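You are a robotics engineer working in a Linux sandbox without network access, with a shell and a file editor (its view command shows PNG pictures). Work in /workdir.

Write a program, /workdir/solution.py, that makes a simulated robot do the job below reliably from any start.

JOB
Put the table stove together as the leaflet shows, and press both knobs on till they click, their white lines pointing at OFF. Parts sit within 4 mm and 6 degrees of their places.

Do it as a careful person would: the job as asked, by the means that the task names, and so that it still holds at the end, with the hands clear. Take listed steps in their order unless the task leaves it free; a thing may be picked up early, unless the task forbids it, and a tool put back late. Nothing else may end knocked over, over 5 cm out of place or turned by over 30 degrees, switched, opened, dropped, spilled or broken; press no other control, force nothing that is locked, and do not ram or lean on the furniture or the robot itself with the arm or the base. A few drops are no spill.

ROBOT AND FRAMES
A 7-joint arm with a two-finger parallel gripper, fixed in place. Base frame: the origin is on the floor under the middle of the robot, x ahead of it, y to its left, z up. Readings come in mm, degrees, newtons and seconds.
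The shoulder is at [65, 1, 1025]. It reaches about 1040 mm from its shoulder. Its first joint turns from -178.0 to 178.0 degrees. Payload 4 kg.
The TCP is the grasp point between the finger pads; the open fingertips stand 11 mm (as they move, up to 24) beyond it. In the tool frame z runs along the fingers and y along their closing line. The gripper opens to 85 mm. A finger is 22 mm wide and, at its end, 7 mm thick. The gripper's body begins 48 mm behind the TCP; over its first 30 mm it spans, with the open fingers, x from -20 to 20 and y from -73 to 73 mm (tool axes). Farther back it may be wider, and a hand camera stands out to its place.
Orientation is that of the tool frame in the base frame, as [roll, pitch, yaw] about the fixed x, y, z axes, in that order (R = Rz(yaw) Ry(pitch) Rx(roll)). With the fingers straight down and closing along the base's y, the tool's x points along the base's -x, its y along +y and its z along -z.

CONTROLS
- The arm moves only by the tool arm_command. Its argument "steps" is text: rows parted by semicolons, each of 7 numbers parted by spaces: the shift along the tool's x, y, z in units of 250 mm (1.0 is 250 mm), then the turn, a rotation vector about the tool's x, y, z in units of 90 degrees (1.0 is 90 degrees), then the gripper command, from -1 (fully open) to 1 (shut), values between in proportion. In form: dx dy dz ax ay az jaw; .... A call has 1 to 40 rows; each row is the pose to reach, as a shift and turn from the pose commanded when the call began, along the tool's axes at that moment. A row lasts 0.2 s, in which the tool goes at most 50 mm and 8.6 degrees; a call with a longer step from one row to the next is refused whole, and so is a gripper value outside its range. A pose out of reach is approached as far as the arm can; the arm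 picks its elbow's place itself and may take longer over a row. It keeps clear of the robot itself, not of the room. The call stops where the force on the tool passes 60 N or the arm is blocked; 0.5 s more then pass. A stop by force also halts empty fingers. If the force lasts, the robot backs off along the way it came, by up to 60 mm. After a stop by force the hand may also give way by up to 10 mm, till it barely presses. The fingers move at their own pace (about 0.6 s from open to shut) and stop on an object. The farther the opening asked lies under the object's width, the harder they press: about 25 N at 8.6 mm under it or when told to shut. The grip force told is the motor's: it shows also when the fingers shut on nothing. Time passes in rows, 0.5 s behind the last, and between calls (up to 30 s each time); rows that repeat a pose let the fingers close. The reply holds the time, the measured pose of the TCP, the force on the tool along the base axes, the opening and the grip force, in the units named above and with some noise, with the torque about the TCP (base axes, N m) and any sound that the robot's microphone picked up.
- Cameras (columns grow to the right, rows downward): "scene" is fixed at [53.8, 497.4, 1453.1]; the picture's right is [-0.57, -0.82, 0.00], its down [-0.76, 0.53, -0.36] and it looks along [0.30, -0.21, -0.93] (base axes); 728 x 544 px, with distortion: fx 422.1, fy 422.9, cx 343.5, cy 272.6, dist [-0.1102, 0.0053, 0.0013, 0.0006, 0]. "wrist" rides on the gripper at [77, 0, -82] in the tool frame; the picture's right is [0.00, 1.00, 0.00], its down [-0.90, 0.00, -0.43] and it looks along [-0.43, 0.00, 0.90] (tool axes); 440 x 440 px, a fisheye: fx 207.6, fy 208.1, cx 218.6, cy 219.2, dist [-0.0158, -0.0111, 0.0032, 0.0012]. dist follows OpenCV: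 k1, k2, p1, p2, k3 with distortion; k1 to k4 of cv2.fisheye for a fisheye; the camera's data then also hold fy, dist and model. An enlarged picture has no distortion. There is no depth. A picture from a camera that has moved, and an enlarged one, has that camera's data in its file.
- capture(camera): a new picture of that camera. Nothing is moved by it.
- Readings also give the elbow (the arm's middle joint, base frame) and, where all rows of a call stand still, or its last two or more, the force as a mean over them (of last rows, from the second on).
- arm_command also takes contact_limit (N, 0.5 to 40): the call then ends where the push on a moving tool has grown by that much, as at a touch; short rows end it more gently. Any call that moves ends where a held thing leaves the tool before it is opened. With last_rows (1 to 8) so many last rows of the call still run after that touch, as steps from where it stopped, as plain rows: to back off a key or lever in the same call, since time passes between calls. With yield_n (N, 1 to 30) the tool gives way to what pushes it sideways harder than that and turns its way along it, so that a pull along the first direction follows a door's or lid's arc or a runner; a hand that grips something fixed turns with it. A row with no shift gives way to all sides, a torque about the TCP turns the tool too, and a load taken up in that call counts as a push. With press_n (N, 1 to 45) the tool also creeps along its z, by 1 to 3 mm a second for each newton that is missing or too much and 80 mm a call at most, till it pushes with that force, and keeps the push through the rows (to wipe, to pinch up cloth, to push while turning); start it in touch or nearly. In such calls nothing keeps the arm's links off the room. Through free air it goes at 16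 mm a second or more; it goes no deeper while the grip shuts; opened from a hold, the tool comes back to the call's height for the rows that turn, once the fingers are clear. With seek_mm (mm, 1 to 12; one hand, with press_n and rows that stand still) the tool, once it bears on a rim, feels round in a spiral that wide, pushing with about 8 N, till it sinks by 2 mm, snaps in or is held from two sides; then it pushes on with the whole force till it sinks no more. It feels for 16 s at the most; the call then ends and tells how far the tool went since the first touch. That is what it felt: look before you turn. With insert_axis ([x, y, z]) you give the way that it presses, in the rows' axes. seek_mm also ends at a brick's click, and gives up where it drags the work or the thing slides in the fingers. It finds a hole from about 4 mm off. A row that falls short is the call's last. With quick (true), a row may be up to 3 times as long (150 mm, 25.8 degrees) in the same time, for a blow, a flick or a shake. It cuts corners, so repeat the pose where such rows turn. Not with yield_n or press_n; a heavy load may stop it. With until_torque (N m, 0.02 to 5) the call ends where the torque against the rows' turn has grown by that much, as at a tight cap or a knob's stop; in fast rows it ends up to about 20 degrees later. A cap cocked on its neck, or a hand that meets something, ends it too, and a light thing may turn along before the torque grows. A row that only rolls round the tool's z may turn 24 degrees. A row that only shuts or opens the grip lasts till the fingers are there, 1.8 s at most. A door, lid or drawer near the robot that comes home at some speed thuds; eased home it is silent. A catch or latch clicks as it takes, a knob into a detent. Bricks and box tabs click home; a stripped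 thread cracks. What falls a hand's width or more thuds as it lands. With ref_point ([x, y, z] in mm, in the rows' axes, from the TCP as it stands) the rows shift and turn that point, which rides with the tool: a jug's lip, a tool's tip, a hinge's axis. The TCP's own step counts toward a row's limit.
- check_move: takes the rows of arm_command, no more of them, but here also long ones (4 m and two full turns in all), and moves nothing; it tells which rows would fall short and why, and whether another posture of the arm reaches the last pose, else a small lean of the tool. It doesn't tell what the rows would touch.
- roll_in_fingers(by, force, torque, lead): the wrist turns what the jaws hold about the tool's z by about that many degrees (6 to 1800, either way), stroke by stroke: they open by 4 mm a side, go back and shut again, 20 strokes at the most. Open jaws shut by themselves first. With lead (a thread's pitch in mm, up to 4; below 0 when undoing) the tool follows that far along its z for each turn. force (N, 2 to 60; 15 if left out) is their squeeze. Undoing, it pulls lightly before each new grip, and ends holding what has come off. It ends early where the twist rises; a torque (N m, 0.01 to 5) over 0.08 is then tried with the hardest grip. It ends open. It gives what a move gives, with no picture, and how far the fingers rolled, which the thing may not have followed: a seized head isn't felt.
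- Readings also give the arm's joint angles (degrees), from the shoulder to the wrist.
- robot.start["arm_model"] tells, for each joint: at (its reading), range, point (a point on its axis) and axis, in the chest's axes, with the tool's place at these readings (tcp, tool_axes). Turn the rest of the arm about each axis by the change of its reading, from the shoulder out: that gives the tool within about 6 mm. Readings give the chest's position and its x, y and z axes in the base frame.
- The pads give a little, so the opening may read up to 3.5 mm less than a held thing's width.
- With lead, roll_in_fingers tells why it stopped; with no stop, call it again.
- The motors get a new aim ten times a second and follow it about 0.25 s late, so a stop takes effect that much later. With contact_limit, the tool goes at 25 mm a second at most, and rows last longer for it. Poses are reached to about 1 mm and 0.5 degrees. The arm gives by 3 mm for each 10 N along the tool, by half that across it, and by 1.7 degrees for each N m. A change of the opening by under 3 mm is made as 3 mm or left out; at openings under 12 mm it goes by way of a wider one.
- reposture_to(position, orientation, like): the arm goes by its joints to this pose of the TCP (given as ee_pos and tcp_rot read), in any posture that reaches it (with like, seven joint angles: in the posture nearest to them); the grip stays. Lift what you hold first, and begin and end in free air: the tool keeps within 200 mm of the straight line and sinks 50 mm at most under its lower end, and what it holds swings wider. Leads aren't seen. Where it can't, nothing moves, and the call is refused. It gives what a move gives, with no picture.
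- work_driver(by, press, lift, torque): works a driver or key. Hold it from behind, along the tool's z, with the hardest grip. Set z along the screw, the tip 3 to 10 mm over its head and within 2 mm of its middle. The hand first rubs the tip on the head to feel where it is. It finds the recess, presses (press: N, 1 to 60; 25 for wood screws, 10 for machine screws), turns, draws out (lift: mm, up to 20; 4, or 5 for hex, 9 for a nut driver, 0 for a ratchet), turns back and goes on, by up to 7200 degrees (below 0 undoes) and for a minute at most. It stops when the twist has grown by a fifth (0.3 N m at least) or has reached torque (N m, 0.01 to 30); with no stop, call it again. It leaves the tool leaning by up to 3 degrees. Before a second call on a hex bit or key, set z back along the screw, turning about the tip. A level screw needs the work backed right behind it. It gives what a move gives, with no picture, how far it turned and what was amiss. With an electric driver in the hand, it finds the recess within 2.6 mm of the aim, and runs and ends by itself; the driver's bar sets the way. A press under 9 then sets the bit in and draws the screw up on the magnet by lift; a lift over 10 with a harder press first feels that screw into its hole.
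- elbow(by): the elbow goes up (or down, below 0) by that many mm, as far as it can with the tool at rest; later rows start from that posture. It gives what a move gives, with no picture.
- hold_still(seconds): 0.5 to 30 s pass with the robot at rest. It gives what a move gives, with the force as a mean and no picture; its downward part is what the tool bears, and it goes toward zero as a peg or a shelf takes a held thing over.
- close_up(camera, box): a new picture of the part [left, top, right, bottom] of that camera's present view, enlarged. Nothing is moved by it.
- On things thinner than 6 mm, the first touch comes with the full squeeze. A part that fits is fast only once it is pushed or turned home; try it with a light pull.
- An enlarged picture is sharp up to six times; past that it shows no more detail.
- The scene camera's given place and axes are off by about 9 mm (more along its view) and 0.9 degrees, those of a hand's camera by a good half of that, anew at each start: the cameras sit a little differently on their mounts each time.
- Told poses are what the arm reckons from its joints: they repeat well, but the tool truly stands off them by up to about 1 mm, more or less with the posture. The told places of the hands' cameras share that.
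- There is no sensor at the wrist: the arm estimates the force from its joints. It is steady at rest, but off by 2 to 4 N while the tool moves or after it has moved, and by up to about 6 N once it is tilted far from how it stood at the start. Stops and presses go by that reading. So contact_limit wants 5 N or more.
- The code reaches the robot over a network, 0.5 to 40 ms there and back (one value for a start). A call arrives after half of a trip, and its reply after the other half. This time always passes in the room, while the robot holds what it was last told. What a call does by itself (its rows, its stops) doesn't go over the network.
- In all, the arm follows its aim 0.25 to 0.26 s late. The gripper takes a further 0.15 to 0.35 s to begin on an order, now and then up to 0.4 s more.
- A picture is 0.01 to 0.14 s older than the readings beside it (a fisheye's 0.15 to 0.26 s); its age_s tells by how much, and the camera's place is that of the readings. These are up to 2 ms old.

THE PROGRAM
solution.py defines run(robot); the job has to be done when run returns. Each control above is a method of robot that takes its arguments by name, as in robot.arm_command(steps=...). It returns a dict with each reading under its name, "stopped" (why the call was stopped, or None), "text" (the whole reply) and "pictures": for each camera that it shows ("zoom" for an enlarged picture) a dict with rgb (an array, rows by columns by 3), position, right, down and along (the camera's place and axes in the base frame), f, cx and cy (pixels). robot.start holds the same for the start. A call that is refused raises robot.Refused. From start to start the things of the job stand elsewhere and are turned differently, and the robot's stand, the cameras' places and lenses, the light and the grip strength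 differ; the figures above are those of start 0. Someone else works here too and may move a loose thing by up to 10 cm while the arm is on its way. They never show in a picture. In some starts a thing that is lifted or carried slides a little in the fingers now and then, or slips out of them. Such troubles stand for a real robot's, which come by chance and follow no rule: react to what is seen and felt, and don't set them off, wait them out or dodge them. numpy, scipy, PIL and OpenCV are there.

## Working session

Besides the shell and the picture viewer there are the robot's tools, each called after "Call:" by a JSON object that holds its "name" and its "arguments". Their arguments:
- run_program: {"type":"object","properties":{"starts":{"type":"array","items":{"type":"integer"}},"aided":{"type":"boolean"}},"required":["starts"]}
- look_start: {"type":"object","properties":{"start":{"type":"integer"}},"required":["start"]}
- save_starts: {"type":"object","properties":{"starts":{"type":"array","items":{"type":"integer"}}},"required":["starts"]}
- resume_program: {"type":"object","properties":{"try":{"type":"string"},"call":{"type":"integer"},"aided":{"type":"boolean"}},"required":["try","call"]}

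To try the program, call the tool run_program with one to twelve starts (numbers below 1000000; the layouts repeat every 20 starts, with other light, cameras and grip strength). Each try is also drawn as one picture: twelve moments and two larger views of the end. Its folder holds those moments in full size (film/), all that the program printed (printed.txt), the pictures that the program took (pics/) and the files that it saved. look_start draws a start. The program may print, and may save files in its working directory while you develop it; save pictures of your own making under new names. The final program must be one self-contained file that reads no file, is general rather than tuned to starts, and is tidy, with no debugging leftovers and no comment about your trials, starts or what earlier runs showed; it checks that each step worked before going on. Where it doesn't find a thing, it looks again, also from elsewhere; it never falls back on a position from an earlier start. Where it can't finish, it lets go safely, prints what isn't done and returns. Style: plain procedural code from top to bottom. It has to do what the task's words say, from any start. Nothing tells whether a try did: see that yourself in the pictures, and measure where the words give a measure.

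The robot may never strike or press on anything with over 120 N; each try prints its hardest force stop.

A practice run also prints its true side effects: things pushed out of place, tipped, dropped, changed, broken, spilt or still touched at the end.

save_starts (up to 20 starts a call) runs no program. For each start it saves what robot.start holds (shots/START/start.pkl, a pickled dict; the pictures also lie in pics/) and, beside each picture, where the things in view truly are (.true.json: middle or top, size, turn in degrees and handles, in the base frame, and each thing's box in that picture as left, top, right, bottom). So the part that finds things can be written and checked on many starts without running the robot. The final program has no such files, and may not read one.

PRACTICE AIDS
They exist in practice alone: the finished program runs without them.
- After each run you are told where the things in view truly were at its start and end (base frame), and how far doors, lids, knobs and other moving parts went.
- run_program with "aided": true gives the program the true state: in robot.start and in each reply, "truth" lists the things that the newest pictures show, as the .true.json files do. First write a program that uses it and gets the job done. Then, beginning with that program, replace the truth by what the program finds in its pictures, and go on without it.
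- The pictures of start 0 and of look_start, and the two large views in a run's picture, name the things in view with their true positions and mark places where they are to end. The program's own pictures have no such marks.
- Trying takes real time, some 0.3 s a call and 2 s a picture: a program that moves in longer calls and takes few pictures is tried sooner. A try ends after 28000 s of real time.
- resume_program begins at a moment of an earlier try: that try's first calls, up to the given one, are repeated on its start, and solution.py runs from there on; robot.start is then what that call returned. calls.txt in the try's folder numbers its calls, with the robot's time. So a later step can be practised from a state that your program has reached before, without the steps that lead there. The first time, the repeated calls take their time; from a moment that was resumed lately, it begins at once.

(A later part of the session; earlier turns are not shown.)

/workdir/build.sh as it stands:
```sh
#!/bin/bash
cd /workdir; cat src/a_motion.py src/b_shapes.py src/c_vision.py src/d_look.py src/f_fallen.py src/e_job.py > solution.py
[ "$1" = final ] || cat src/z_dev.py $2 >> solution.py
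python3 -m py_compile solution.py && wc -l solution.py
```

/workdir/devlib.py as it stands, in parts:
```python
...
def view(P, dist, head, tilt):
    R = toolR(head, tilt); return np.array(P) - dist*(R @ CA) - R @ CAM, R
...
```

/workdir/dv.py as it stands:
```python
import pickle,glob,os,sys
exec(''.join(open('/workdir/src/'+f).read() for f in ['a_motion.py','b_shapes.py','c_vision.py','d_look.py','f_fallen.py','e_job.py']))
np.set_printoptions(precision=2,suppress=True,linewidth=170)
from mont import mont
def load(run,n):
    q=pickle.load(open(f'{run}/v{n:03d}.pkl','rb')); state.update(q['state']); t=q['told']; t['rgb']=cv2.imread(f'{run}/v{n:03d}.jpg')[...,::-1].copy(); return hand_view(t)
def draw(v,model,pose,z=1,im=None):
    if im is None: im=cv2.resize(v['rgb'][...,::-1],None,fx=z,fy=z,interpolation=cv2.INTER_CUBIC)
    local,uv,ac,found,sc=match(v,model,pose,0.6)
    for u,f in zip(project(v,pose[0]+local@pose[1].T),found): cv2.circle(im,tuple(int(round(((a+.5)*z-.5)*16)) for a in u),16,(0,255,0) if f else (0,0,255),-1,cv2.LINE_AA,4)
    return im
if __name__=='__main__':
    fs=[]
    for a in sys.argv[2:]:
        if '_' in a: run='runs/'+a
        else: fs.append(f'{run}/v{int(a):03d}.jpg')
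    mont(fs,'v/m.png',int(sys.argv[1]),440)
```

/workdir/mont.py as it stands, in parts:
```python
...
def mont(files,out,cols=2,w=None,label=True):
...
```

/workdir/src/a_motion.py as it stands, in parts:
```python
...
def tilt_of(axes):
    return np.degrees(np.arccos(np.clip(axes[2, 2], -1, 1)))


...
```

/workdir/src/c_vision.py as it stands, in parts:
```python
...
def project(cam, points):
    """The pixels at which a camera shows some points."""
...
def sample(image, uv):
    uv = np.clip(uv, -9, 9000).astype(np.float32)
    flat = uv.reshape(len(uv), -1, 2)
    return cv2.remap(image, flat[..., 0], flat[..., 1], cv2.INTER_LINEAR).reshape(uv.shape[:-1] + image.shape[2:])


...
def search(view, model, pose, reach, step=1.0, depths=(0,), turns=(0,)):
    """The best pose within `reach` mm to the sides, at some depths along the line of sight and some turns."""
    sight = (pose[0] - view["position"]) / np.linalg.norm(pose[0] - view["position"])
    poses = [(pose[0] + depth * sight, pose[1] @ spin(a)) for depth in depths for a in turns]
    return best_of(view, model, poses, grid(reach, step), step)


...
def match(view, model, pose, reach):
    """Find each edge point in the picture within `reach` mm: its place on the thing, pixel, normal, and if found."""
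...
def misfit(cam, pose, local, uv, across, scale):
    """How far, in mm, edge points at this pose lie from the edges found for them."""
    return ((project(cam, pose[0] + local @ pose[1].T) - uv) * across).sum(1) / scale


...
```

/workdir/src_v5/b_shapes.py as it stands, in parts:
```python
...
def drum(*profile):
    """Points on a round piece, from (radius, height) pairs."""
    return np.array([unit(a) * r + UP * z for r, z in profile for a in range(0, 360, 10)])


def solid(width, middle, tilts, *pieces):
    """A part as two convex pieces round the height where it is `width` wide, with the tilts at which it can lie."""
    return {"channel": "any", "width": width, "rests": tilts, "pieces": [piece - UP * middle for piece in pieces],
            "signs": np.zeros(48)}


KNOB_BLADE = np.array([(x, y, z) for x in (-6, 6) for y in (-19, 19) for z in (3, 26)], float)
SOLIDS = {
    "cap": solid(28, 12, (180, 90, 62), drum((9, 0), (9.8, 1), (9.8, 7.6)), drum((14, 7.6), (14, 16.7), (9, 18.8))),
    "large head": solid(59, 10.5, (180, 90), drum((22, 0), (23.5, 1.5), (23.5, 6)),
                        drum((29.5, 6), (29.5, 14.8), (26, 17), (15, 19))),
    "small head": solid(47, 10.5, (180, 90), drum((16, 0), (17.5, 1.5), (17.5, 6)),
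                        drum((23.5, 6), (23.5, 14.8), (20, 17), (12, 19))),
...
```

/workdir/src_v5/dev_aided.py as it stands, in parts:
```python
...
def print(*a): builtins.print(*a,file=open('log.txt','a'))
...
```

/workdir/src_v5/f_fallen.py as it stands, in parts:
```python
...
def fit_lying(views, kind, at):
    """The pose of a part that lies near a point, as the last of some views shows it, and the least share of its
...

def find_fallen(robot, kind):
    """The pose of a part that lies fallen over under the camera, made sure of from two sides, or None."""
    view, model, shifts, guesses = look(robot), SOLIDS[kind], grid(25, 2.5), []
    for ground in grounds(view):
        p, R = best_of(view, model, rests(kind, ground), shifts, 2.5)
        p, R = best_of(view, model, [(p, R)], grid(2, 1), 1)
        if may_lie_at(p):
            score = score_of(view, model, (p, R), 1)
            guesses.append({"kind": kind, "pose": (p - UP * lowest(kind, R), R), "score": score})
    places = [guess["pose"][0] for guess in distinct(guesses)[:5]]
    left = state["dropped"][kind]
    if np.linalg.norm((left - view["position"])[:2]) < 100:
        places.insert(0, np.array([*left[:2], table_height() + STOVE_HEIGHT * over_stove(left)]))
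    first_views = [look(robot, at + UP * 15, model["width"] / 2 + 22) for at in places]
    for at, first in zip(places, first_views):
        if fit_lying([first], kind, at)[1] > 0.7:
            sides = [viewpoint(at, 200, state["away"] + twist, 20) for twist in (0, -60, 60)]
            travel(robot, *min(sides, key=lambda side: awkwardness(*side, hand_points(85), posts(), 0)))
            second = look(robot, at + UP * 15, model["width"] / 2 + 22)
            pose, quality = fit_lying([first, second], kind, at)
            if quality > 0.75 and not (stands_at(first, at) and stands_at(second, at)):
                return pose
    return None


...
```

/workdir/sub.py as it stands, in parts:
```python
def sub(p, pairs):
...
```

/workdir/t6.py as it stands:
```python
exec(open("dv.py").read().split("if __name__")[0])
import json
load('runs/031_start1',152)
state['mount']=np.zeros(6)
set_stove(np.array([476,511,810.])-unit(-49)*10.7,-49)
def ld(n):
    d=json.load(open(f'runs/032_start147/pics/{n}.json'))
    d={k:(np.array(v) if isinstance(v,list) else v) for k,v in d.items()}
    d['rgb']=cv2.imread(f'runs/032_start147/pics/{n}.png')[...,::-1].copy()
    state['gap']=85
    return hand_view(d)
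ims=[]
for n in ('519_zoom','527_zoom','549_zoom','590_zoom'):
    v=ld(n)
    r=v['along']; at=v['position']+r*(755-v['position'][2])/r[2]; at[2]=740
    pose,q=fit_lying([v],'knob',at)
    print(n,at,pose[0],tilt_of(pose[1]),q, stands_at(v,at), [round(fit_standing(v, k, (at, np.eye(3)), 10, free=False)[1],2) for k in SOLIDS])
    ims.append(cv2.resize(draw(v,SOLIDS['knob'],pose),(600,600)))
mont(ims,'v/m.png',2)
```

View /workdir/v/m.png

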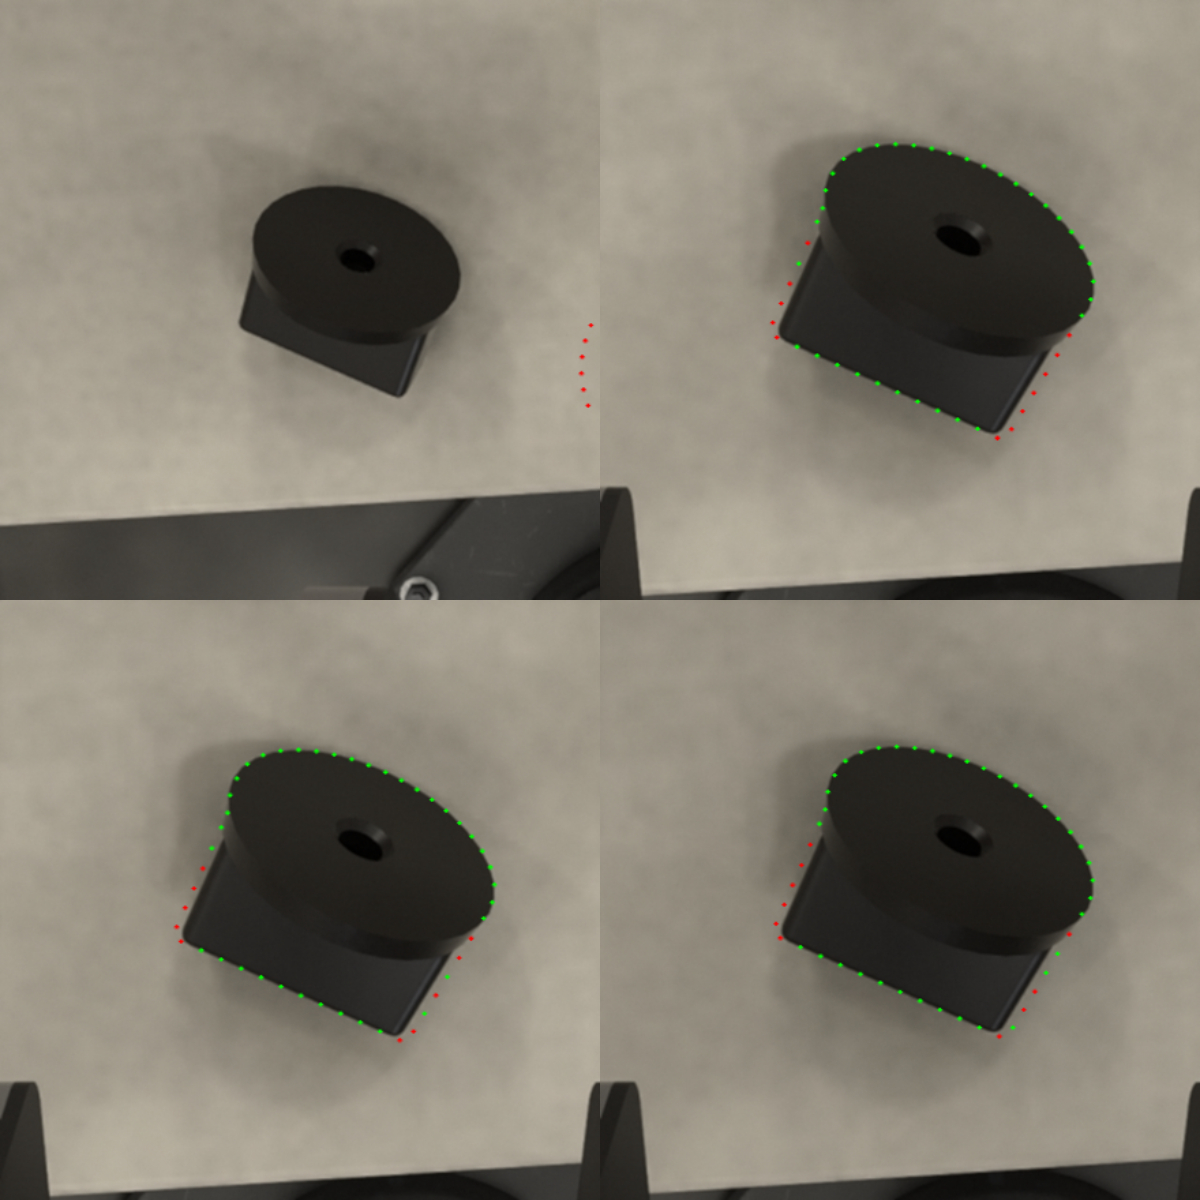

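```bash
cd /workdir && cat >> t6.py <<'E'
for L in (17,17.25,17.5,17.75,18,18.5):
  for H in (25.5,26):
    B=np.array([(x, y, z) for x in (-6, 6) for y in (-L, L) for z in (3, H)], float)
    SOLIDS['knob']=solid(39, 14, (180, 121), drum((19.9, 0), (19.9, 2.9)), B)
    out=[]
    for n in ('527_zoom','549_zoom','590_zoom'):
        v=ld(n); at=np.array([256,330,740.])
        pose,q=fit_lying([v],'knob',at)
        local,uv,ac,found,sc=match(v,SOLIDS['knob'],pose,1.5)
        out.append((round(float(q),2),round(float(np.sqrt(np.mean(misfit(v,pose,local,uv,ac,sc)**2))),2)))
    print(L,H,out)
E
python3 t6.py | tail -12; grep -h "find_fallen.*-> (" -B4 runs/0[23]*/log.txt | grep "fit_lying" | sed 's/.*fit_lying (\([a-z ]*\) \[.*t\([0-9.]*\) \([0-9.]*\)).*/\1 \2 \3/' | awk '$NF>0.7' | sort | awk '{k=$1 $2; if ($1=="cap"||$1=="knob") k=$1; t=$(NF-1); b=int((t+15)/30)*30; a[k" "b]=a[k" "b]" "$NF} END{for(k in a) print k,a[k]}' | sort
```

```text
17 25.5 [(0.92, 0.42), (0.9, 0.35), (0.98, 0.4)]
17 26 [(0.94, 0.44), (0.9, 0.36), (0.98, 0.43)]
17.25 25.5 [(0.98, 0.35), (0.96, 0.37), (0.98, 0.31)]
17.25 26 [(0.96, 0.38), (0.96, 0.38), (0.98, 0.33)]
17.5 25.5 [(0.94, 0.33), (0.94, 0.29), (0.92, 0.28)]
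17.5 26 [(0.98, 0.31), (0.96, 0.33), (0.98, 0.27)]
17.75 25.5 [(0.94, 0.28), (0.96, 0.31), (0.96, 0.24)]
17.75 26 [(0.98, 0.19), (0.98, 0.17), (0.98, 0.19)]
18 25.5 [(0.94, 0.33), (0.94, 0.32), (0.96, 0.23)]
18 26 [(0.98, 0.21), (0.98, 0.18), (0.98, 0.22)]
18.5 25.5 [(0.77, 0.42), (0.72, 0.41), (0.7, 0.41)]
18.5 26 [(0.98, 0.31), (0.98, 0.3), (0.98, 0.3)]
```

```bash
cd /workdir && python3 - <<'E'
import re,glob,collections
d=collections.defaultdict(list)
for f in sorted(glob.glob('runs/0[23]*/log.txt')):
    L=open(f).read().split('\n')
    for i,l in enumerate(L):
        m=re.search(r'find_fallen \((.*?)\) -> \(',l)
        if m:
            for k in range(i-1,i-4,-1):
                mm=re.search(r'p(\d+)\] fit_lying \((.*?) \[.*t([\d.]+) ([\d.]+)\)',L[k])
                if mm: d[mm.group(2),int(round(float(mm.group(3))/30)*30)].append((f.split('/')[1],int(mm.group(1)),float(mm.group(4)))); break
for k in sorted(d): print(k,[x[2] for x in d[k]], min(d[k],key=lambda x:x[2]))
E
```

```text
(no output)
```

```bash
cd /workdir && ls runs | tr '\n' ' ' | tail -c 1500; grep -h "find_fallen" runs/0[23]*/log.txt | grep -v None | head -5
```

```text
13_start54 014_start26 014_start27 014_start28 014_start30 014_start31 014_start32 014_start33 014_start35 014_start36 014_start45 014_start49 014_start74 015_start31 015_start37 015_start38 015_start39 016_start0 016_start10 016_start12 016_start2 016_start4 016_start6 016_start7 016_start9 017_start100 017_start101 017_start102 017_start103 017_start104 017_start105 017_start106 017_start107 017_start108 017_start109 017_start110 017_start111 018_start3 019_start110 020_start0 020_start14 020_start17 020_start2 020_start5 020_start8 021_start14 022_start17 023_start14 024_start0 024_start14 024_start17 024_start2 024_start5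 024_start8 025_start112 025_start113 025_start114 025_start115 025_start116 025_start117 025_start118 025_start119 025_start120 025_start121 025_start122 025_start123 026_start0 026_start14 026_start17 026_start2 026_start5 026_start8 027_start0 027_start14 027_start2 027_start5 028_start124 028_start125 028_start126 028_start127 028_start128 028_start129 028_start130 028_start131 028_start132 028_start133 028_start134 028_start135 029_start0 029_start131 029_start14 029_start2 029_start4 029_start5 029_start7 029_start9 030_start0 030_start11 030_start14 030_start17 030_start2 030_start4 030_start5 030_start7 031_start1 031_start10 031_start12 031_start13 031_start15 031_start3 031_start6 031_start8 032_start136 032_start137 032_start138 032_start139 032_start140 032_start141 032_start142 032_start143 032_start144 032_start145 032_start146 032_start147 [336 p90] find_fallen (small head) -> [454.9 440.2 833.2]y-104.0t85.9 
[368 p100] find_fallen (small head) -> [458.5 444.2 818.5]y-170.8t179.5 
[399 p109] find_fallen (small head) -> [433.8 223.3 748. ]y170.2t179.7 
[415 p118] find_fallen (small head) -> [433.8 223.6 748.1]y173.5t179.4 
 [762 p225] find_fallen (knob) -> [534.3 517.2 819.9]y45.9t118.7 
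```

```bash
cd /workdir && python3 - <<'E'
import re,glob,collections
d=collections.defaultdict(list)
for f in sorted(glob.glob('runs/0[23]*/log.txt')):
    L=open(f).read().split('\n')
    for i,l in enumerate(L):
        m=re.search(r'find_fallen \((.*?)\) -> \[',l)
        if m:
            for k in range(i-1,i-4,-1):
                mm=re.search(r'p(\d+)\] fit_lying \((.*?) \[.*t([\d.]+) ([\d.]+)\)',L[k])
                if mm: d[mm.group(2),int(round(float(mm.group(3))/30)*30)].append((f.split('/')[1],int(mm.group(1)),float(mm.group(4)))); break
for k in sorted(d): print(k,[x[2] for x in d[k]], min(d[k],key=lambda x:x[2]))
E
```

```text
('cap', 60) [0.96, 0.96, 0.98, 0.96, 0.94, 0.98, 0.9, 0.96] ('026_start5', 236, 0.9)
('cap', 90) [1.0, 0.75, 0.94, 0.92, 0.92, 0.94, 0.87, 0.87, 0.98, 0.96, 0.96, 0.83, 0.79, 0.88, 0.94, 0.98, 0.94, 0.98, 0.92, 0.8, 0.94] ('020_start17', 113, 0.75)
('cap', 180) [1.0, 0.95, 1.0, 0.95, 0.93, 0.95, 1.0, 0.97, 0.93, 0.88, 0.82, 0.95, 0.88, 0.95, 0.9] ('024_start8', 207, 0.82)
('knob', 120) [0.76, 0.77, 0.77, 0.79, 0.79, 0.81, 0.76, 0.76, 0.78, 0.8, 0.81, 0.77, 0.76, 0.77, 0.77] ('020_start0', 225, 0.76)
('large cup', 60) [0.88, 0.88, 0.98, 1.0, 0.98, 1.0, 0.83, 0.89] ('024_start17', 52, 0.83)
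('large cup', 180) [0.88, 0.78, 0.85, 0.78, 0.85, 0.82, 0.9, 0.82, 0.82, 0.78, 0.8, 0.93, 0.82, 0.78, 0.88, 0.85, 0.85, 0.93, 0.82, 0.82, 1.0, 0.85, 0.82, 0.95, 0.82, 0.97, 0.93] ('020_start2', 79, 0.78)
('large head', 90) [0.81, 0.94, 0.92, 0.9, 0.96, 0.96, 0.91, 0.93, 0.94, 0.9, 0.88, 0.83] ('024_start0', 98, 0.81)
('large head', 180) [1.0, 1.0, 1.0, 1.0, 1.0, 1.0, 1.0] ('020_start5', 140, 1.0)
('small cup', 60) [0.86, 0.87, 0.77, 0.81, 0.82, 0.83] ('024_start0', 76, 0.77)
('small cup', 180) [0.93, 0.8] ('031_start13', 214, 0.8)
('small head', 90) [0.88, 0.94, 0.96, 0.86, 0.88, 0.9, 0.92, 0.92, 0.92, 0.88, 0.94, 0.9] ('024_start17', 193, 0.86)
('small head', 180) [0.85, 1.0, 1.0, 0.97, 0.88, 1.0, 1.0, 0.93, 1.0, 1.0, 0.88, 0.93, 0.93, 1.0, 1.0, 1.0, 0.9, 0.85, 0.95, 0.93, 1.0] ('020_start0', 100, 0.85)
```

```bash
cd /workdir && python3 - <<'E'
from sub import sub
sub('src/b_shapes.py',[('for y in (-19, 19) for z in (3, 26)','for y in (-17.8, 17.8) for z in (3, 26)')])
E
cat > t7.py <<'E'
exec(open("dv.py").read().split("if __name__")[0])
import re,collections
d=collections.defaultdict(list)
for f in sorted(glob.glob('runs/0[23]*/log.txt')):
    L=open(f).read().split('\n')
    for i,l in enumerate(L):
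        m=re.search(r'find_fallen \((.*?)\) -> \[',l)
        if m:
            for k in range(i-1,i-4,-1):
                mm=re.search(r'p(\d+)\] fit_lying \((.*?) \[(.*?)\].*t([\d.]+) ([\d.]+)\)',L[k])
                if mm: d[mm.group(2),int(round(float(mm.group(4))/30)*30)].append((f[:-8],int(mm.group(1)),np.array(mm.group(3).split(),float),float(mm.group(5)))); break
if __name__=='__main__':
  ims=[]
  for key,idx in ((('small cup',60),(0,2)),(('large cup',60),(0,6)),(('large cup',180),(1,10)),(('small cup',180),(0,1)),(('large head',90),(0,)),(('small head',90),(2,)),(('knob',120),(0,6))):
    for i in idx:
        run,n,at,q0=d[key][i]; v=load(run,n); pose,q=fit_lying([v],key[0],at); print(key,run,n,q0,round(q,2),round(tilt_of(pose[1]),1))
        ims.append(cv2.resize(draw(v,SOLIDS[key[0]],pose),(380,380)))
  mont(ims,'v/m.png',4)
E
python3 t7.py
```

```text
('small cup', 60) runs/020_start5 107 0.86 0.91 53.4
('small cup', 60) runs/024_start0 76 0.77 0.95 54.3
('large cup', 60) runs/020_start2 57 0.88 1.0 50.2
('large cup', 60) runs/024_start17 52 0.83 1.0 50.3
('large cup', 180) runs/020_start2 79 0.78 1.0 180.0
('large cup', 180) runs/020_start2 198 0.8 1.0 179.1
('small cup', 180) runs/020_start5 95 0.93 1.0 179.4
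('small cup', 180) runs/031_start13 214 0.8 0.8 173.6
('large head', 90) runs/024_start0 98 0.81 0.83 88.1
('small head', 90) runs/024_start14 175 0.96 0.98 91.0
('knob', 120) runs/020_start0 225 0.76 0.98 118.7
('knob', 120) runs/020_start8 142 0.76 0.94 116.9
```

View /workdir/v/m.png

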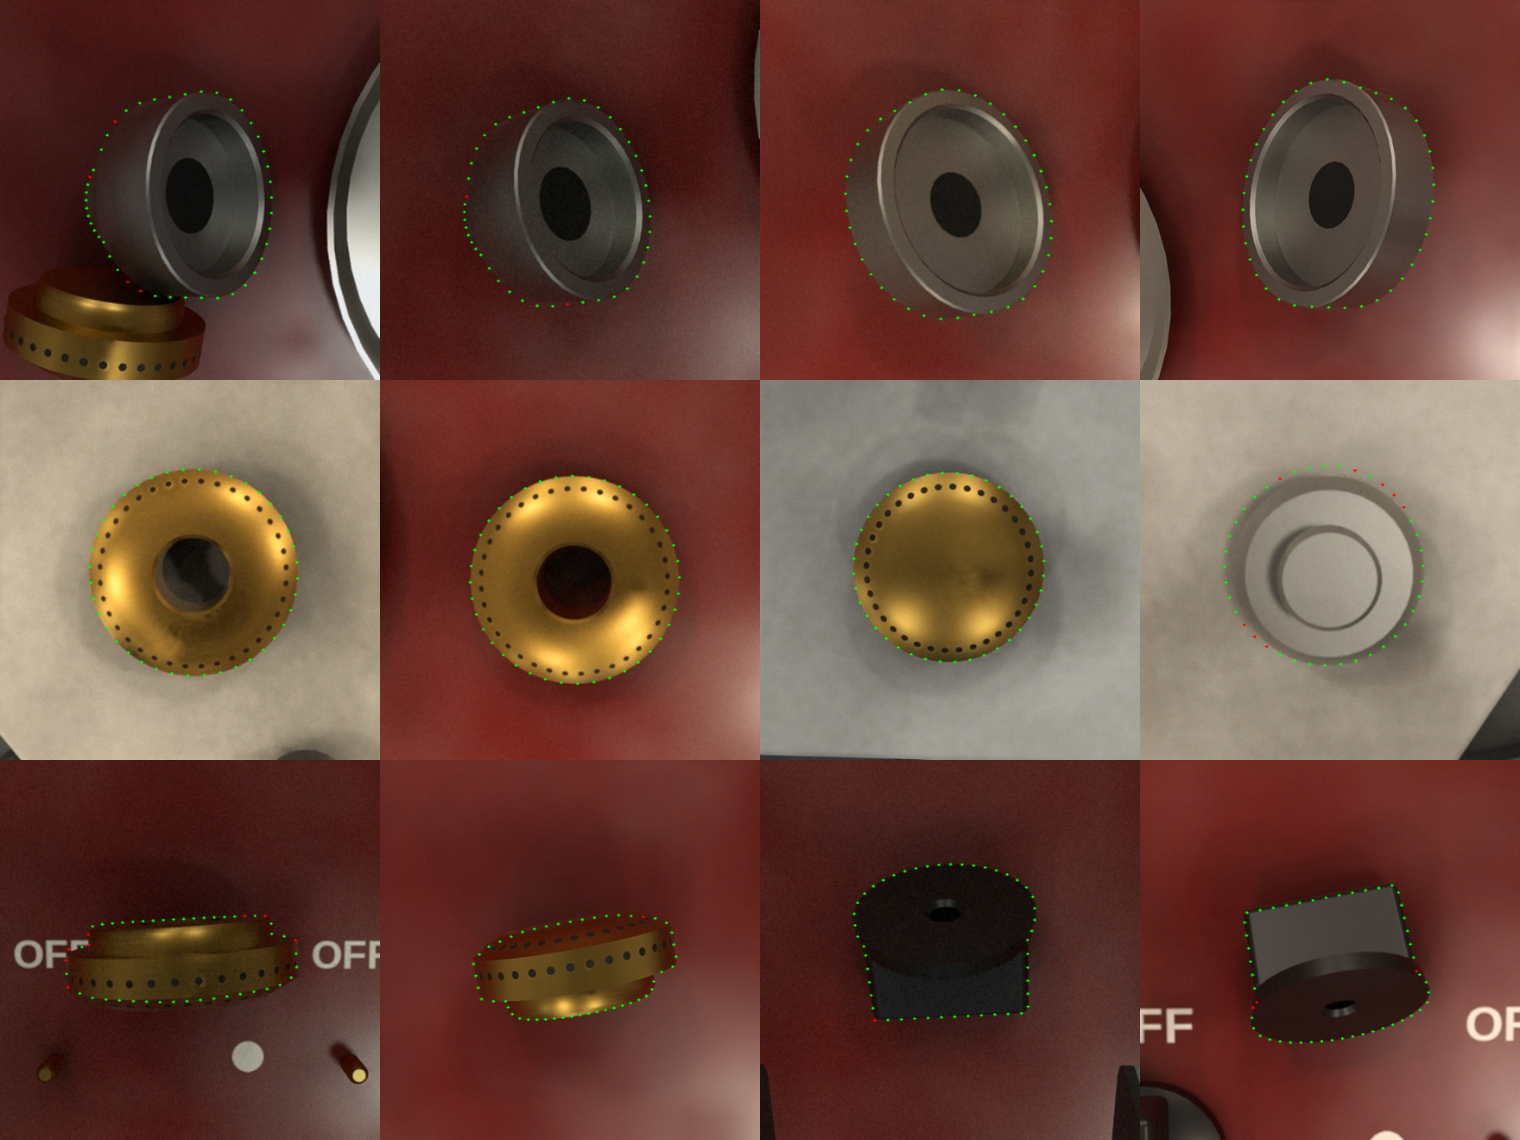

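```bash
cd /workdir && cat > t8.py <<'E'
exec(open("dv.py").read().split("if __name__")[0])
import re,collections
res=collections.defaultdict(list)
for f in sorted(glob.glob('runs/0[23]*/log.txt')):
    L=open(f).read().split('\n')
    for i,l in enumerate(L):
        if re.search(r'stands_at|find_fallen \((.*?)\) -> \[',l):
            mm=re.search(r'p(\d+)\] fit_lying \((.*?) \[(.*?)\].*t([\d.]+) ([\d.]+)\)',L[i-1])
            if not mm: continue
            kind=mm.group(2); v=load(f[:-8],int(mm.group(1))); pose,q=fit_lying([v],kind,np.array(mm.group(3).split(),float))
            pts=pose[0]+0.7*np.vstack(SOLIDS[kind]['pieces'])@pose[1].T
            r,g,b=sample(v['rgb'],project(v,pts)).T+25.
            res[kind,int(round(tilt_of(pose[1])/30)*30)].append(round(float(np.median(g/b)),2))
for k in sorted(res): print(k,sorted(res[k]))
E
python3 t8.py
```

```text
('cap', 60) [1.03, 1.03, 1.03, 1.03, 1.03, 1.03, 1.05, 1.06]
('cap', 90) [1.04, 1.04, 1.04, 1.04, 1.05, 1.06, 1.07, 1.07, 1.08, 1.08, 1.08, 1.09, 1.09, 1.09, 1.1, 1.11, 1.13, 1.14, 1.15, 1.16, 1.17]
('cap', 180) [1.04, 1.7, 1.71, 1.72, 1.74, 1.74, 1.74, 1.76, 1.77, 1.8, 1.81, 1.82, 1.82, 1.87, 1.87]
('knob', 120) [1.07, 1.08, 1.08, 1.08, 1.08, 1.08, 1.09, 1.09, 1.09, 1.11, 1.11, 1.11, 1.12, 1.12, 1.12]
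('large cup', 60) [1.1, 1.11, 1.11, 1.11, 1.12, 1.13, 1.15, 1.18]
('large cup', 180) [1.05, 1.05, 1.09, 1.09, 1.09, 1.72, 1.74, 1.75, 1.75, 1.75, 1.76, 1.76, 1.76, 1.77, 1.77, 1.78, 1.78, 1.78, 1.78, 1.78, 1.79, 1.79, 1.79, 1.79, 1.79, 1.8, 1.8, 1.82, 1.86, 1.87, 1.87, 1.87, 1.88, 1.88, 1.88, 1.88, 1.88, 1.88, 1.89, 1.89, 1.89, 1.89, 1.89, 1.9, 1.9, 1.91]
('large head', 90) [1.76, 1.79, 1.83, 1.84, 1.86, 1.86, 1.87, 1.88, 1.89, 1.89, 1.9, 1.92]
('large head', 180) [1.74, 1.8, 1.85, 1.86, 1.87, 1.87, 1.9]
('small cup', 60) [1.05, 1.06, 1.09, 1.09, 1.11, 1.12]
('small cup', 180) [1.09, 1.8, 1.87, 1.87, 1.87, 1.87, 1.87, 1.87, 1.87, 1.87, 1.88, 1.88, 1.88, 1.88, 1.89, 1.9, 1.9, 1.91, 1.91, 1.91, 1.91]
('small head', 90) [1.65, 1.72, 1.75, 1.76, 1.76, 1.77, 1.77, 1.8, 1.81, 1.84, 1.85, 1.92]
('small head', 180) [1.75, 1.77, 1.77, 1.78, 1.79, 1.79, 1.81, 1.82, 1.83, 1.83, 1.83, 1.83, 1.84, 1.84, 1.86, 1.86, 1.87, 1.9, 1.91, 1.91, 1.94]
```

```bash
cd /workdir && python3 - <<'E'
from sub import sub
sub('src/f_fallen.py',[
('''def find_fallen(robot, kind):''','''def brass_at(view, at):
    """Whether a view shows brass over a point. A burner head has the same outline as a cup that lies upside down."""
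    _, green, blue = sample(view["rgb"], project(view, at + drum((17, 15)))).T + 25.0
    return np.median(green / blue) > 1.45


def find_fallen(robot, kind):'''),
('''        if fit_lying([first], kind, at)[1] > 0.7:
''','''        if fit_lying([first], kind, at)[1] > 0.7 and not ("cup" in kind and brass_at(first, at)):
''')])
E
cat > t9.py <<'E'
exec(open("dv.py").read().split("if __name__")[0])
import re,collections
res=collections.Counter()
for f in sorted(glob.glob('runs/0[23]*/log.txt')):
    L=open(f).read().split('\n')
    for i,l in enumerate(L):
        if re.search(r'stands_at|find_fallen \((.*?)\) -> \[',l):
            mm=re.search(r'p(\d+)\] fit_lying \((.*?) \[(.*?)\].*t([\d.]+) ([\d.]+)\)',L[i-1])
            if not mm or 'cup' not in mm.group(2): continue
            kind=mm.group(2); v=load(f[:-8],int(mm.group(1))); at=np.array(mm.group(3).split(),float)
            res[kind,int(round(float(mm.group(4))/30)*30),bool(brass_at(v,at))]+=1
for k in sorted(res): print(k,res[k])
E
python3 t9.py; cat v/tip2.py; cat v/drop.py
```

```text
('large cup', 60, False) 8
('large cup', 180, False) 5
('large cup', 180, True) 41
('small cup', 60, False) 6
('small cup', 180, False) 1
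('small cup', 180, True) 20
# dev: lay parts on their sides or upside down before their turn
_rng = np.random.default_rng(); _pt = plan_turn; _fp = fit_part
def _planner(target, spot=None):
    def plan(kind, pose):
        R = pose[1]; obstacles, points = posts(), hand_points(SOLIDS[kind]["width"] + OPENING); plans = []; puts = []
        for lean in range(-22, 67, 11) if spot is None else range(-22, 23, 11):
            spots = [beside_stove(0, a, 0) for a in range(-75, 76, 15)] if spot is None else [spot]
            hs = [0] if spot is None else _rng.uniform(-120, 120, 2)
            gs = [(s, grip_lying(kind, (s + UP * 20, np.eye(3)), outward(s) + h, lean)) for s in spots for h in hs]
            puts.append(min(((awkwardness(*g, points, obstacles, 0), s, g[1]) for s, g in gs), key=lambda x: x[0]))
        for h in angle_of(R[:, 1]) - 90 + np.arange(0, 360, 15 if abs(R[2, 2]) > 0.95 and kind != "knob" else 180):
            for lean in range(-33, 23, 11):
                g = grip_lying(kind, pose, h, lean); t = awkwardness(*g, points, obstacles, 0)
                for c, s, axes in puts:
                    Q = axes @ g[1].T @ R; plans.append((t + c + 5 * abs(tilt_of(Q) - target), g, (s + UP * lowest(kind, Q), Q)))
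        return min(plans, key=lambda p: p[0])[1:]
    return plan
def fit_part(robot, kind, at, count):
    global plan_turn
    if kind in _TIP and count == 1:
        for _ in range(3):
            thing, plan = approach(robot, seek_part(robot, kind, 1, None)[0], on_stove((0, 0)))
            if thing: break
        src = np.array([*thing["pose"][0][:2], table_height()]); R = spin(angle_of(thing["pose"][1][:, 0]) + 90)
        pose = (src + UP * lowest(kind, R), R); flip = _rng.random() < 0.6
        for target, spot in [(90, None)] + [(180, None)] * (flip or kind == "knob") + [(None, src)] * (_rng.random() < 0.8):
            if kind == "knob" and target == 90: target = 100
            plan_turn = _planner(tilt_of(pose[1]) if target is None else target, spot)
            last = turn_up(robot, kind, pose); plan_turn = _pt
            state["dropped"][kind] = last; look_down(robot, last - unit(state["away"]) * 50, 0, kind)
            pose = None if known(kind) else find_fallen(robot, kind)
            ts = [(t["name"], t["centre"], t["tilt"]) for t in robot.capture(camera="wrist").get("truth", []) if t["tilt"] > 5]
            _log("TIPPED", kind, target, _f(pose), ts)
            if pose is None or (kind == "knob" and not flip and target == 100 and tilt_of(pose[1]) > 100): break
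        state["dropped"][kind] = last
    return _fp(robot, kind, at, count)
_TIP = globals().get("_TIP", set(SOLIDS))
# dev stress: drop each part once somewhere on its way
_rng = np.random.default_rng(); _DR = {"left": None, "kind": None}
_NAME={'drip tray':'tray','large burner cup':'large cup','small burner cup':'small cup','large burner head':'large head','small burner head':'small head','simmer cap':'cap','pan support':'support','stove knob':'knob'}
_DROP = globals().get("_DROP", set(_NAME.values()))
_fp = fit_part
def fit_part(robot, kind, at, count):
    _DR.update(left=_rng.uniform(0.12, 0.95) if kind in _DROP else None, kind=kind, frac=True)
    return _fp(robot, kind, at, count)
_sip = set_in_place
def set_in_place(robot, kind, at, seat, heading):
    if _DR["left"] is not None and _DR["frac"]:
        _DR.update(left=_DR["left"] * (70 + np.linalg.norm((held_pose()[0] - seat[0])[:2]) - 50), frac=False)
    return _sip(robot, kind, at, seat, heading)
_sd = send
def send(robot, poses, **o):
    if _DR["left"] is not None and not _DR["frac"] and state["held"] is not None and not o:
        d = np.cumsum(np.linalg.norm(np.diff([state["p"]] + [q for q, _ in poses], axis=0), axis=1))
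        if d[-1] < _DR["left"]:
            _DR["left"] -= d[-1]
        else:
            k = int(np.argmax(d >= _DR["left"])); _DR["left"] = None; p, R = state["p"], state["R"]
            poses = (list(poses) + [poses[-1]] * 3)[:k + 2]; jo = min(1, max(-1, 1 - 2 * (GRIPS[_DR["kind"]][0] + 25) / 85))
            rows = [[*(R.T @ (q - p) / 250), *(Rotation.from_matrix(R.T @ Q).as_rotvec(degrees=True) / 90), jo if i >= k - 1 else 1] for i, (q, Q) in enumerate(poses)]
            note(robot.arm_command(steps="; ".join(" ".join(f"{v:.6f}" for v in row) for row in rows)))
            r = _sd(robot, [(state["p"], state["R"])] * 5); robot.hold_still(seconds=1.5); h = held_pose()[0]
            ts = [t for c in ("scene", "wrist") for t in robot.capture(camera=c).get("truth", []) if _NAME.get(t["name"]) == _DR["kind"]]
            t = min(ts, key=lambda t: np.linalg.norm(np.array(t["centre"])[:2] - h[:2])) if ts else None
            S = lambda x: ((np.array(x) - state["stove"][0]) @ state["stove"][1]).round()
            _log("DROP", _DR["kind"], "from", S(h), "to", t and (S(t["centre"]), "tilt", t["tilt"], "foot", round(t["foot_top_z"][0] - state["stove"][0][2])))
            return {**r, "stopped": "dropped"}
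    return _sd(robot, poses, **o)
```

```bash
cd /workdir && (echo '_DROP = {"large cup", "small cup", "cap", "knob", "small head"}'; cat v/drop.py) > v/drop2.py && ./build.sh dev v/drop2.py
```

```text
1575 solution.py
```

Call:
{"name": "run_program", "arguments": {"starts": [1,6,12,16,18,19], "aided": true}}

```text
start 1: the program ran to its end; ended at 973 s after 797 calls; force stops 0; side effects: none; picture: runs/033_start1/film.png
truly, at the start (base frame, mm): table stove middle [423.0, 499.0, 782.0], turned -40.0 degrees; drip tray middle [-18.0, 665.0, 746.0], turned -177.0 degrees; large burner cup middle [71.0, 495.0, 756.0], turned -31.0 degrees; large burner head middle [122.0, 425.0, 749.0], turned -42.0 degrees; pan support middle [190.0, 820.0, 772.0], turned 51.0 degrees; drip tray middle [604.0, 68.0, 746.0], turned 95.0 degrees; small burner cup middle [454.0, 123.0, 756.0], turned -146.0 degrees; small burner head middle [398.0, 235.0, 749.0], turned -29.0 degrees; pan support middle [754.0, 249.0, 772.0], turned -26.0 degrees; simmer cap middle [279.0, 329.0, 749.0], turned -105.0 degrees; stove knob middle [206.0, 382.0, 753.0], turned -58.0 degrees; stove knob middle [344.0, 288.0, 753.0], turned -70.0 degrees
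truly, at the end (base frame, mm): table stove middle [423.0, 499.0, 782.0], turned -40.0 degrees; drip tray middle [329.0, 616.0, 816.0], turned -175.0 degrees; large burner cup middle [330.0, 615.0, 828.0], turned -175.0 degrees; large burner head middle [330.0, 616.0, 847.0], turned -55.0 degrees; pan support middle [329.0, 615.0, 842.0], turned 51.0 degrees; drip tray middle [539.0, 444.0, 816.0], turned 134.0 degrees; small burner cup middle [538.0, 443.0, 828.0], turned -127.0 degrees; small burner head middle [538.0, 443.0, 847.0], turned 38.0 degrees; pan support middle [538.0, 444.0, 842.0], turned -40.0 degrees; simmer cap middle [330.0, 616.0, 858.0], turned 173.0 degrees; stove knob middle [319.0, 462.0, 824.0], turned -39.0 degrees; stove knob middle [389.0, 404.0, 824.0], turned -39.0 degrees; stove leaflet middle [596.0, 758.0, 873.0], turned -47.0 degrees
The stove is put together, with both knobs at OFF.

start 6: the program ran to its end; ended at 4127 s after 2981 calls; force stops 0; side effects: none; picture: runs/033_start6/film.png
truly, at the start (base frame, mm): table stove middle [540.0, 508.0, 782.0], turned -43.0 degrees; drip tray middle [108.0, 678.0, 746.0], turned 22.0 degrees; large burner cup middle [227.0, 452.0, 756.0], turned 43.0 degrees; large burner head middle [351.0, 387.0, 749.0], turned 47.0 degrees; pan support middle [292.0, 836.0, 772.0], turned 164.0 degrees; drip tray middle [691.0, 21.0, 746.0], turned 91.0 degrees; small burner cup middle [564.0, 160.0, 756.0], turned -59.0 degrees; small burner head middle [505.0, 206.0, 749.0], turned 144.0 degrees; pan support middle [911.0, 257.0, 772.0], turned -167.0 degrees; simmer cap middle [424.0, 333.0, 749.0], turned 123.0 degrees; stove knob middle [373.0, 274.0,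 753.0], turned 179.0 degrees; stove knob middle [497.0, 288.0, 753.0], turned -48.0 degrees
truly, at the end (base frame, mm): table stove middle [540.0, 508.0, 782.0], turned -43.0 degrees; drip tray middle [455.0, 630.0, 816.0], turned 3.0 degrees; large burner cup middle [455.0, 630.0, 828.0], turned 99.0 degrees; large burner head middle [455.0, 630.0, 847.0], turned 58.0 degrees; pan support middle [454.0, 630.0, 842.0], turned 137.0 degrees; drip tray middle [651.0, 444.0, 816.0], turned 127.0 degrees; small burner cup middle [651.0, 445.0, 828.0], turned -44.0 degrees; small burner head middle [652.0, 445.0, 847.0], turned -157.0 degrees; pan support middle [651.0, 444.0, 842.0], turned 136.0 degrees; simmer cap middle [455.0, 630.0, 858.0], turned 161.0 degrees; stove knob middle [434.0, 477.0, 824.0], turned -43.0 degrees; stove knob middle [508.0, 329.0, 752.0], turned -101.0 degrees; stove leaflet middle [747.0, 713.0, 873.0], turned -52.0 degrees
Not done: knob

start 12: the program ran to its end; ended at 676 s after 517 calls; force stops 0; side effects: none; picture: runs/033_start12/film.png
truly, at the start (base frame, mm): table stove middle [498.0, 456.0, 782.0], turned -49.0 degrees; drip tray middle [56.0, 621.0, 746.0], turned -34.0 degrees; large burner cup middle [138.0, 499.0, 756.0], turned -47.0 degrees; large burner head middle [205.0, 414.0, 749.0], turned -39.0 degrees; pan support middle [241.0, 772.0, 772.0], turned 70.0 degrees; drip tray middle [694.0, 52.0, 746.0], turned 137.0 degrees; small burner cup middle [516.0, 137.0, 756.0], turned -40.0 degrees; small burner head middle [455.0, 195.0, 749.0], turned 175.0 degrees; pan support middle [829.0, 239.0, 772.0], turned 129.0 degrees; simmer cap middle [261.0, 361.0, 749.0],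 turned 67.0 degrees; stove knob middle [334.0, 338.0, 753.0], turned 15.0 degrees; stove knob middle [361.0, 239.0, 753.0], turned -71.0 degrees
truly, at the end (base frame, mm): table stove middle [498.0, 456.0, 782.0], turned -49.0 degrees; drip tray middle [426.0, 586.0, 816.0], turned -62.0 degrees; large burner cup middle [427.0, 586.0, 828.0], turned 0.0 degrees; large burner head middle [205.0, 414.0, 749.0], turned -39.0 degrees; pan support middle [241.0, 772.0, 772.0], turned 70.0 degrees; drip tray middle [603.0, 381.0, 816.0], turned 147.0 degrees; small burner cup middle [496.0, 473.0, 826.0], turned 76.0 degrees; small burner head middle [452.0, 195.0, 749.0], turned 175.0 degrees; pan support middle [829.0, 239.0, 772.0], turned 129.0 degrees; simmer cap middle [261.0, 361.0, 749.0], turned 67.0 degrees; stove knob middle [334.0, 338.0, 753.0], turned 15.0 degrees; stove knob middle [361.0, 239.0, 753.0], turned -71.0 degrees; stove leaflet middle [723.0, 645.0, 873.0], turned -38.0 degrees
Not done: small cup, large head, small head, cap, support, support, knob, knob

start 16: the program ran to its end; ended at 2501 s after 1837 calls; force stops 0; side effects: none; picture: runs/033_start16/film.png
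truly, at the start (base frame, mm): table stove middle [413.0, 507.0, 782.0], turned -52.0 degrees; drip tray middle [-58.0, 679.0, 746.0], turned -157.0 degrees; large burner cup middle [109.0, 475.0, 756.0], turned -178.0 degrees; large burner head middle [175.0, 381.0, 749.0], turned -161.0 degrees; pan support middle [123.0, 804.0, 772.0], turned 33.0 degrees; drip tray middle [691.0, 82.0, 746.0], turned 39.0 degrees; small burner cup middle [383.0, 134.0, 756.0], turned 141.0 degrees; small burner head middle [459.0, 154.0, 749.0], turned 51.0 degrees; pan support middle [800.0, 238.0, 772.0], turned 131.0 degrees; simmer cap middle [400.0, 221.0, 749.0], turned -104.0 degrees; stove knob middle [246.0, 303.0, 753.0], turned -35.0 degrees; stove knob middle [270.0, 224.0, 753.0], turned 49.0 degrees
truly, at the end (base frame, mm): table stove middle [413.0, 507.0, 782.0], turned -52.0 degrees; drip tray middle [348.0, 640.0, 816.0], turned 171.0 degrees; large burner cup middle [348.0, 641.0, 828.0], turned -100.0 degrees; large burner head middle [348.0, 641.0, 847.0], turned -162.0 degrees; pan support middle [348.0, 640.0, 842.0], turned 38.0 degrees; drip tray middle [513.0, 425.0, 816.0], turned 60.0 degrees; small burner cup middle [513.0, 426.0, 828.0], turned 17.0 degrees; small burner head middle [514.0, 426.0, 847.0], turned 54.0 degrees; pan support middle [513.0, 425.0, 842.0], turned -142.0 degrees; simmer cap middle [348.0, 640.0, 858.0], turned -93.0 degrees; stove knob middle [304.0, 493.0, 824.0], turned -53.0 degrees; stove knob middle [285.0, 408.0, 752.0], turned 84.0 degrees; stove leaflet middle [617.0, 731.0, 873.0], turned -44.0 degrees
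Not done: knob

start 18: the program ran to its end; ended at 624 s after 462 calls; force stops 0; side effects: ts cup small on the floor; picture: runs/033_start18/film.png
truly, at the start (base frame, mm): table stove middle [420.0, 418.0, 782.0], turned -47.0 degrees; drip tray middle [-61.0, 665.0, 746.0], turned 123.0 degrees; large burner cup middle [32.0, 510.0, 756.0], turned -43.0 degrees; large burner head middle [133.0, 408.0, 749.0], turned -37.0 degrees; pan support middle [157.0, 821.0, 772.0], turned 33.0 degrees; drip tray middle [602.0, 11.0, 746.0], turned -57.0 degrees; small burner cup middle [486.0, 88.0, 756.0], turned 43.0 degrees; small burner head middle [382.0, 167.0, 749.0], turned 32.0 degrees; pan support middle [757.0, 184.0, 772.0], turned 122.0 degrees; simmer cap middle [184.0, 338.0, 749.0], turned -44.0 degrees; stove knob middle [244.0, 308.0, 753.0], turned -24.0 degrees; stove knob middle [313.0, 250.0, 753.0], turned -67.0 degrees
truly, at the end (base frame, mm): table stove middle [420.0, 418.0, 782.0], turned -47.0 degrees; drip tray middle [343.0, 545.0, 816.0], turned 127.0 degrees; large burner cup middle [344.0, 546.0, 828.0], turned -69.0 degrees; large burner head middle [133.0, 408.0, 749.0], turned -37.0 degrees; pan support middle [157.0, 821.0, 772.0], turned 33.0 degrees; drip tray middle [527.0, 348.0, 816.0], turned -48.0 degrees; small burner head middle [382.0, 167.0, 749.0], turned 32.0 degrees; pan support middle [757.0, 184.0, 772.0], turned 122.0 degrees; simmer cap middle [184.0, 338.0, 749.0], turned -44.0 degrees; stove knob middle [244.0, 308.0, 753.0], turned -24.0 degrees; stove knob middle [313.0, 250.0, 753.0], turned -67.0 degrees; stove leaflet middle [531.0, 678.0, 873.0], turned -46.0 degrees
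Not done: small cup, large head, small head, cap, support, support, knob, knob

start 19: the program ran to its end; ended at 3081 s after 2602 calls; force stops 0; side effects: none; picture: runs/033_start19/film.png
truly, at the start (base frame, mm): table stove middle [462.0, 504.0, 782.0], turned -51.0 degrees; drip tray middle [-35.0, 706.0, 746.0], turned 99.0 degrees; large burner cup middle [96.0, 626.0, 756.0], turned -151.0 degrees; large burner head middle [160.0, 461.0, 749.0], turned -5.0 degrees; pan support middle [179.0, 850.0, 772.0], turned -80.0 degrees; drip tray middle [672.0, 89.0, 746.0], turned 98.0 degrees; small burner cup middle [483.0, 139.0, 756.0], turned -24.0 degrees; small burner head middle [371.0, 207.0, 749.0], turned -174.0 degrees; pan support middle [853.0, 313.0, 772.0], turned 1.0 degrees; simmer cap middle [204.0, 391.0, 749.0], turned -48.0 degrees; stove knob middle [279.0, 349.0, 753.0], turned -57.0 degrees; stove knob middle [329.0, 287.0, 753.0], turned 138.0 degrees
truly, at the end (base frame, mm): table stove middle [462.0, 504.0, 782.0], turned -51.0 degrees; drip tray middle [392.0, 636.0, 816.0], turned 92.0 degrees; large burner cup middle [394.0, 636.0, 828.0], turned 15.0 degrees; large burner head middle [394.0, 637.0, 847.0], turned -27.0 degrees; pan support middle [393.0, 636.0, 842.0], turned -51.0 degrees; drip tray middle [563.0, 427.0, 816.0], turned 115.0 degrees; small burner cup middle [564.0, 427.0, 828.0], turned -22.0 degrees; small burner head middle [564.0, 427.0, 847.0], turned 159.0 degrees; pan support middle [565.0, 427.0, 842.0], turned 39.0 degrees; simmer cap middle [394.0, 637.0, 858.0], turned -60.0 degrees; stove knob middle [302.0, 454.0, 752.0], turned 17.0 degrees; stove knob middle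 [353.0, 487.0, 824.0], turned -50.0 degrees; stove leaflet middle [604.0, 808.0, 873.0], turned -40.0 degrees
Not done: knob
```

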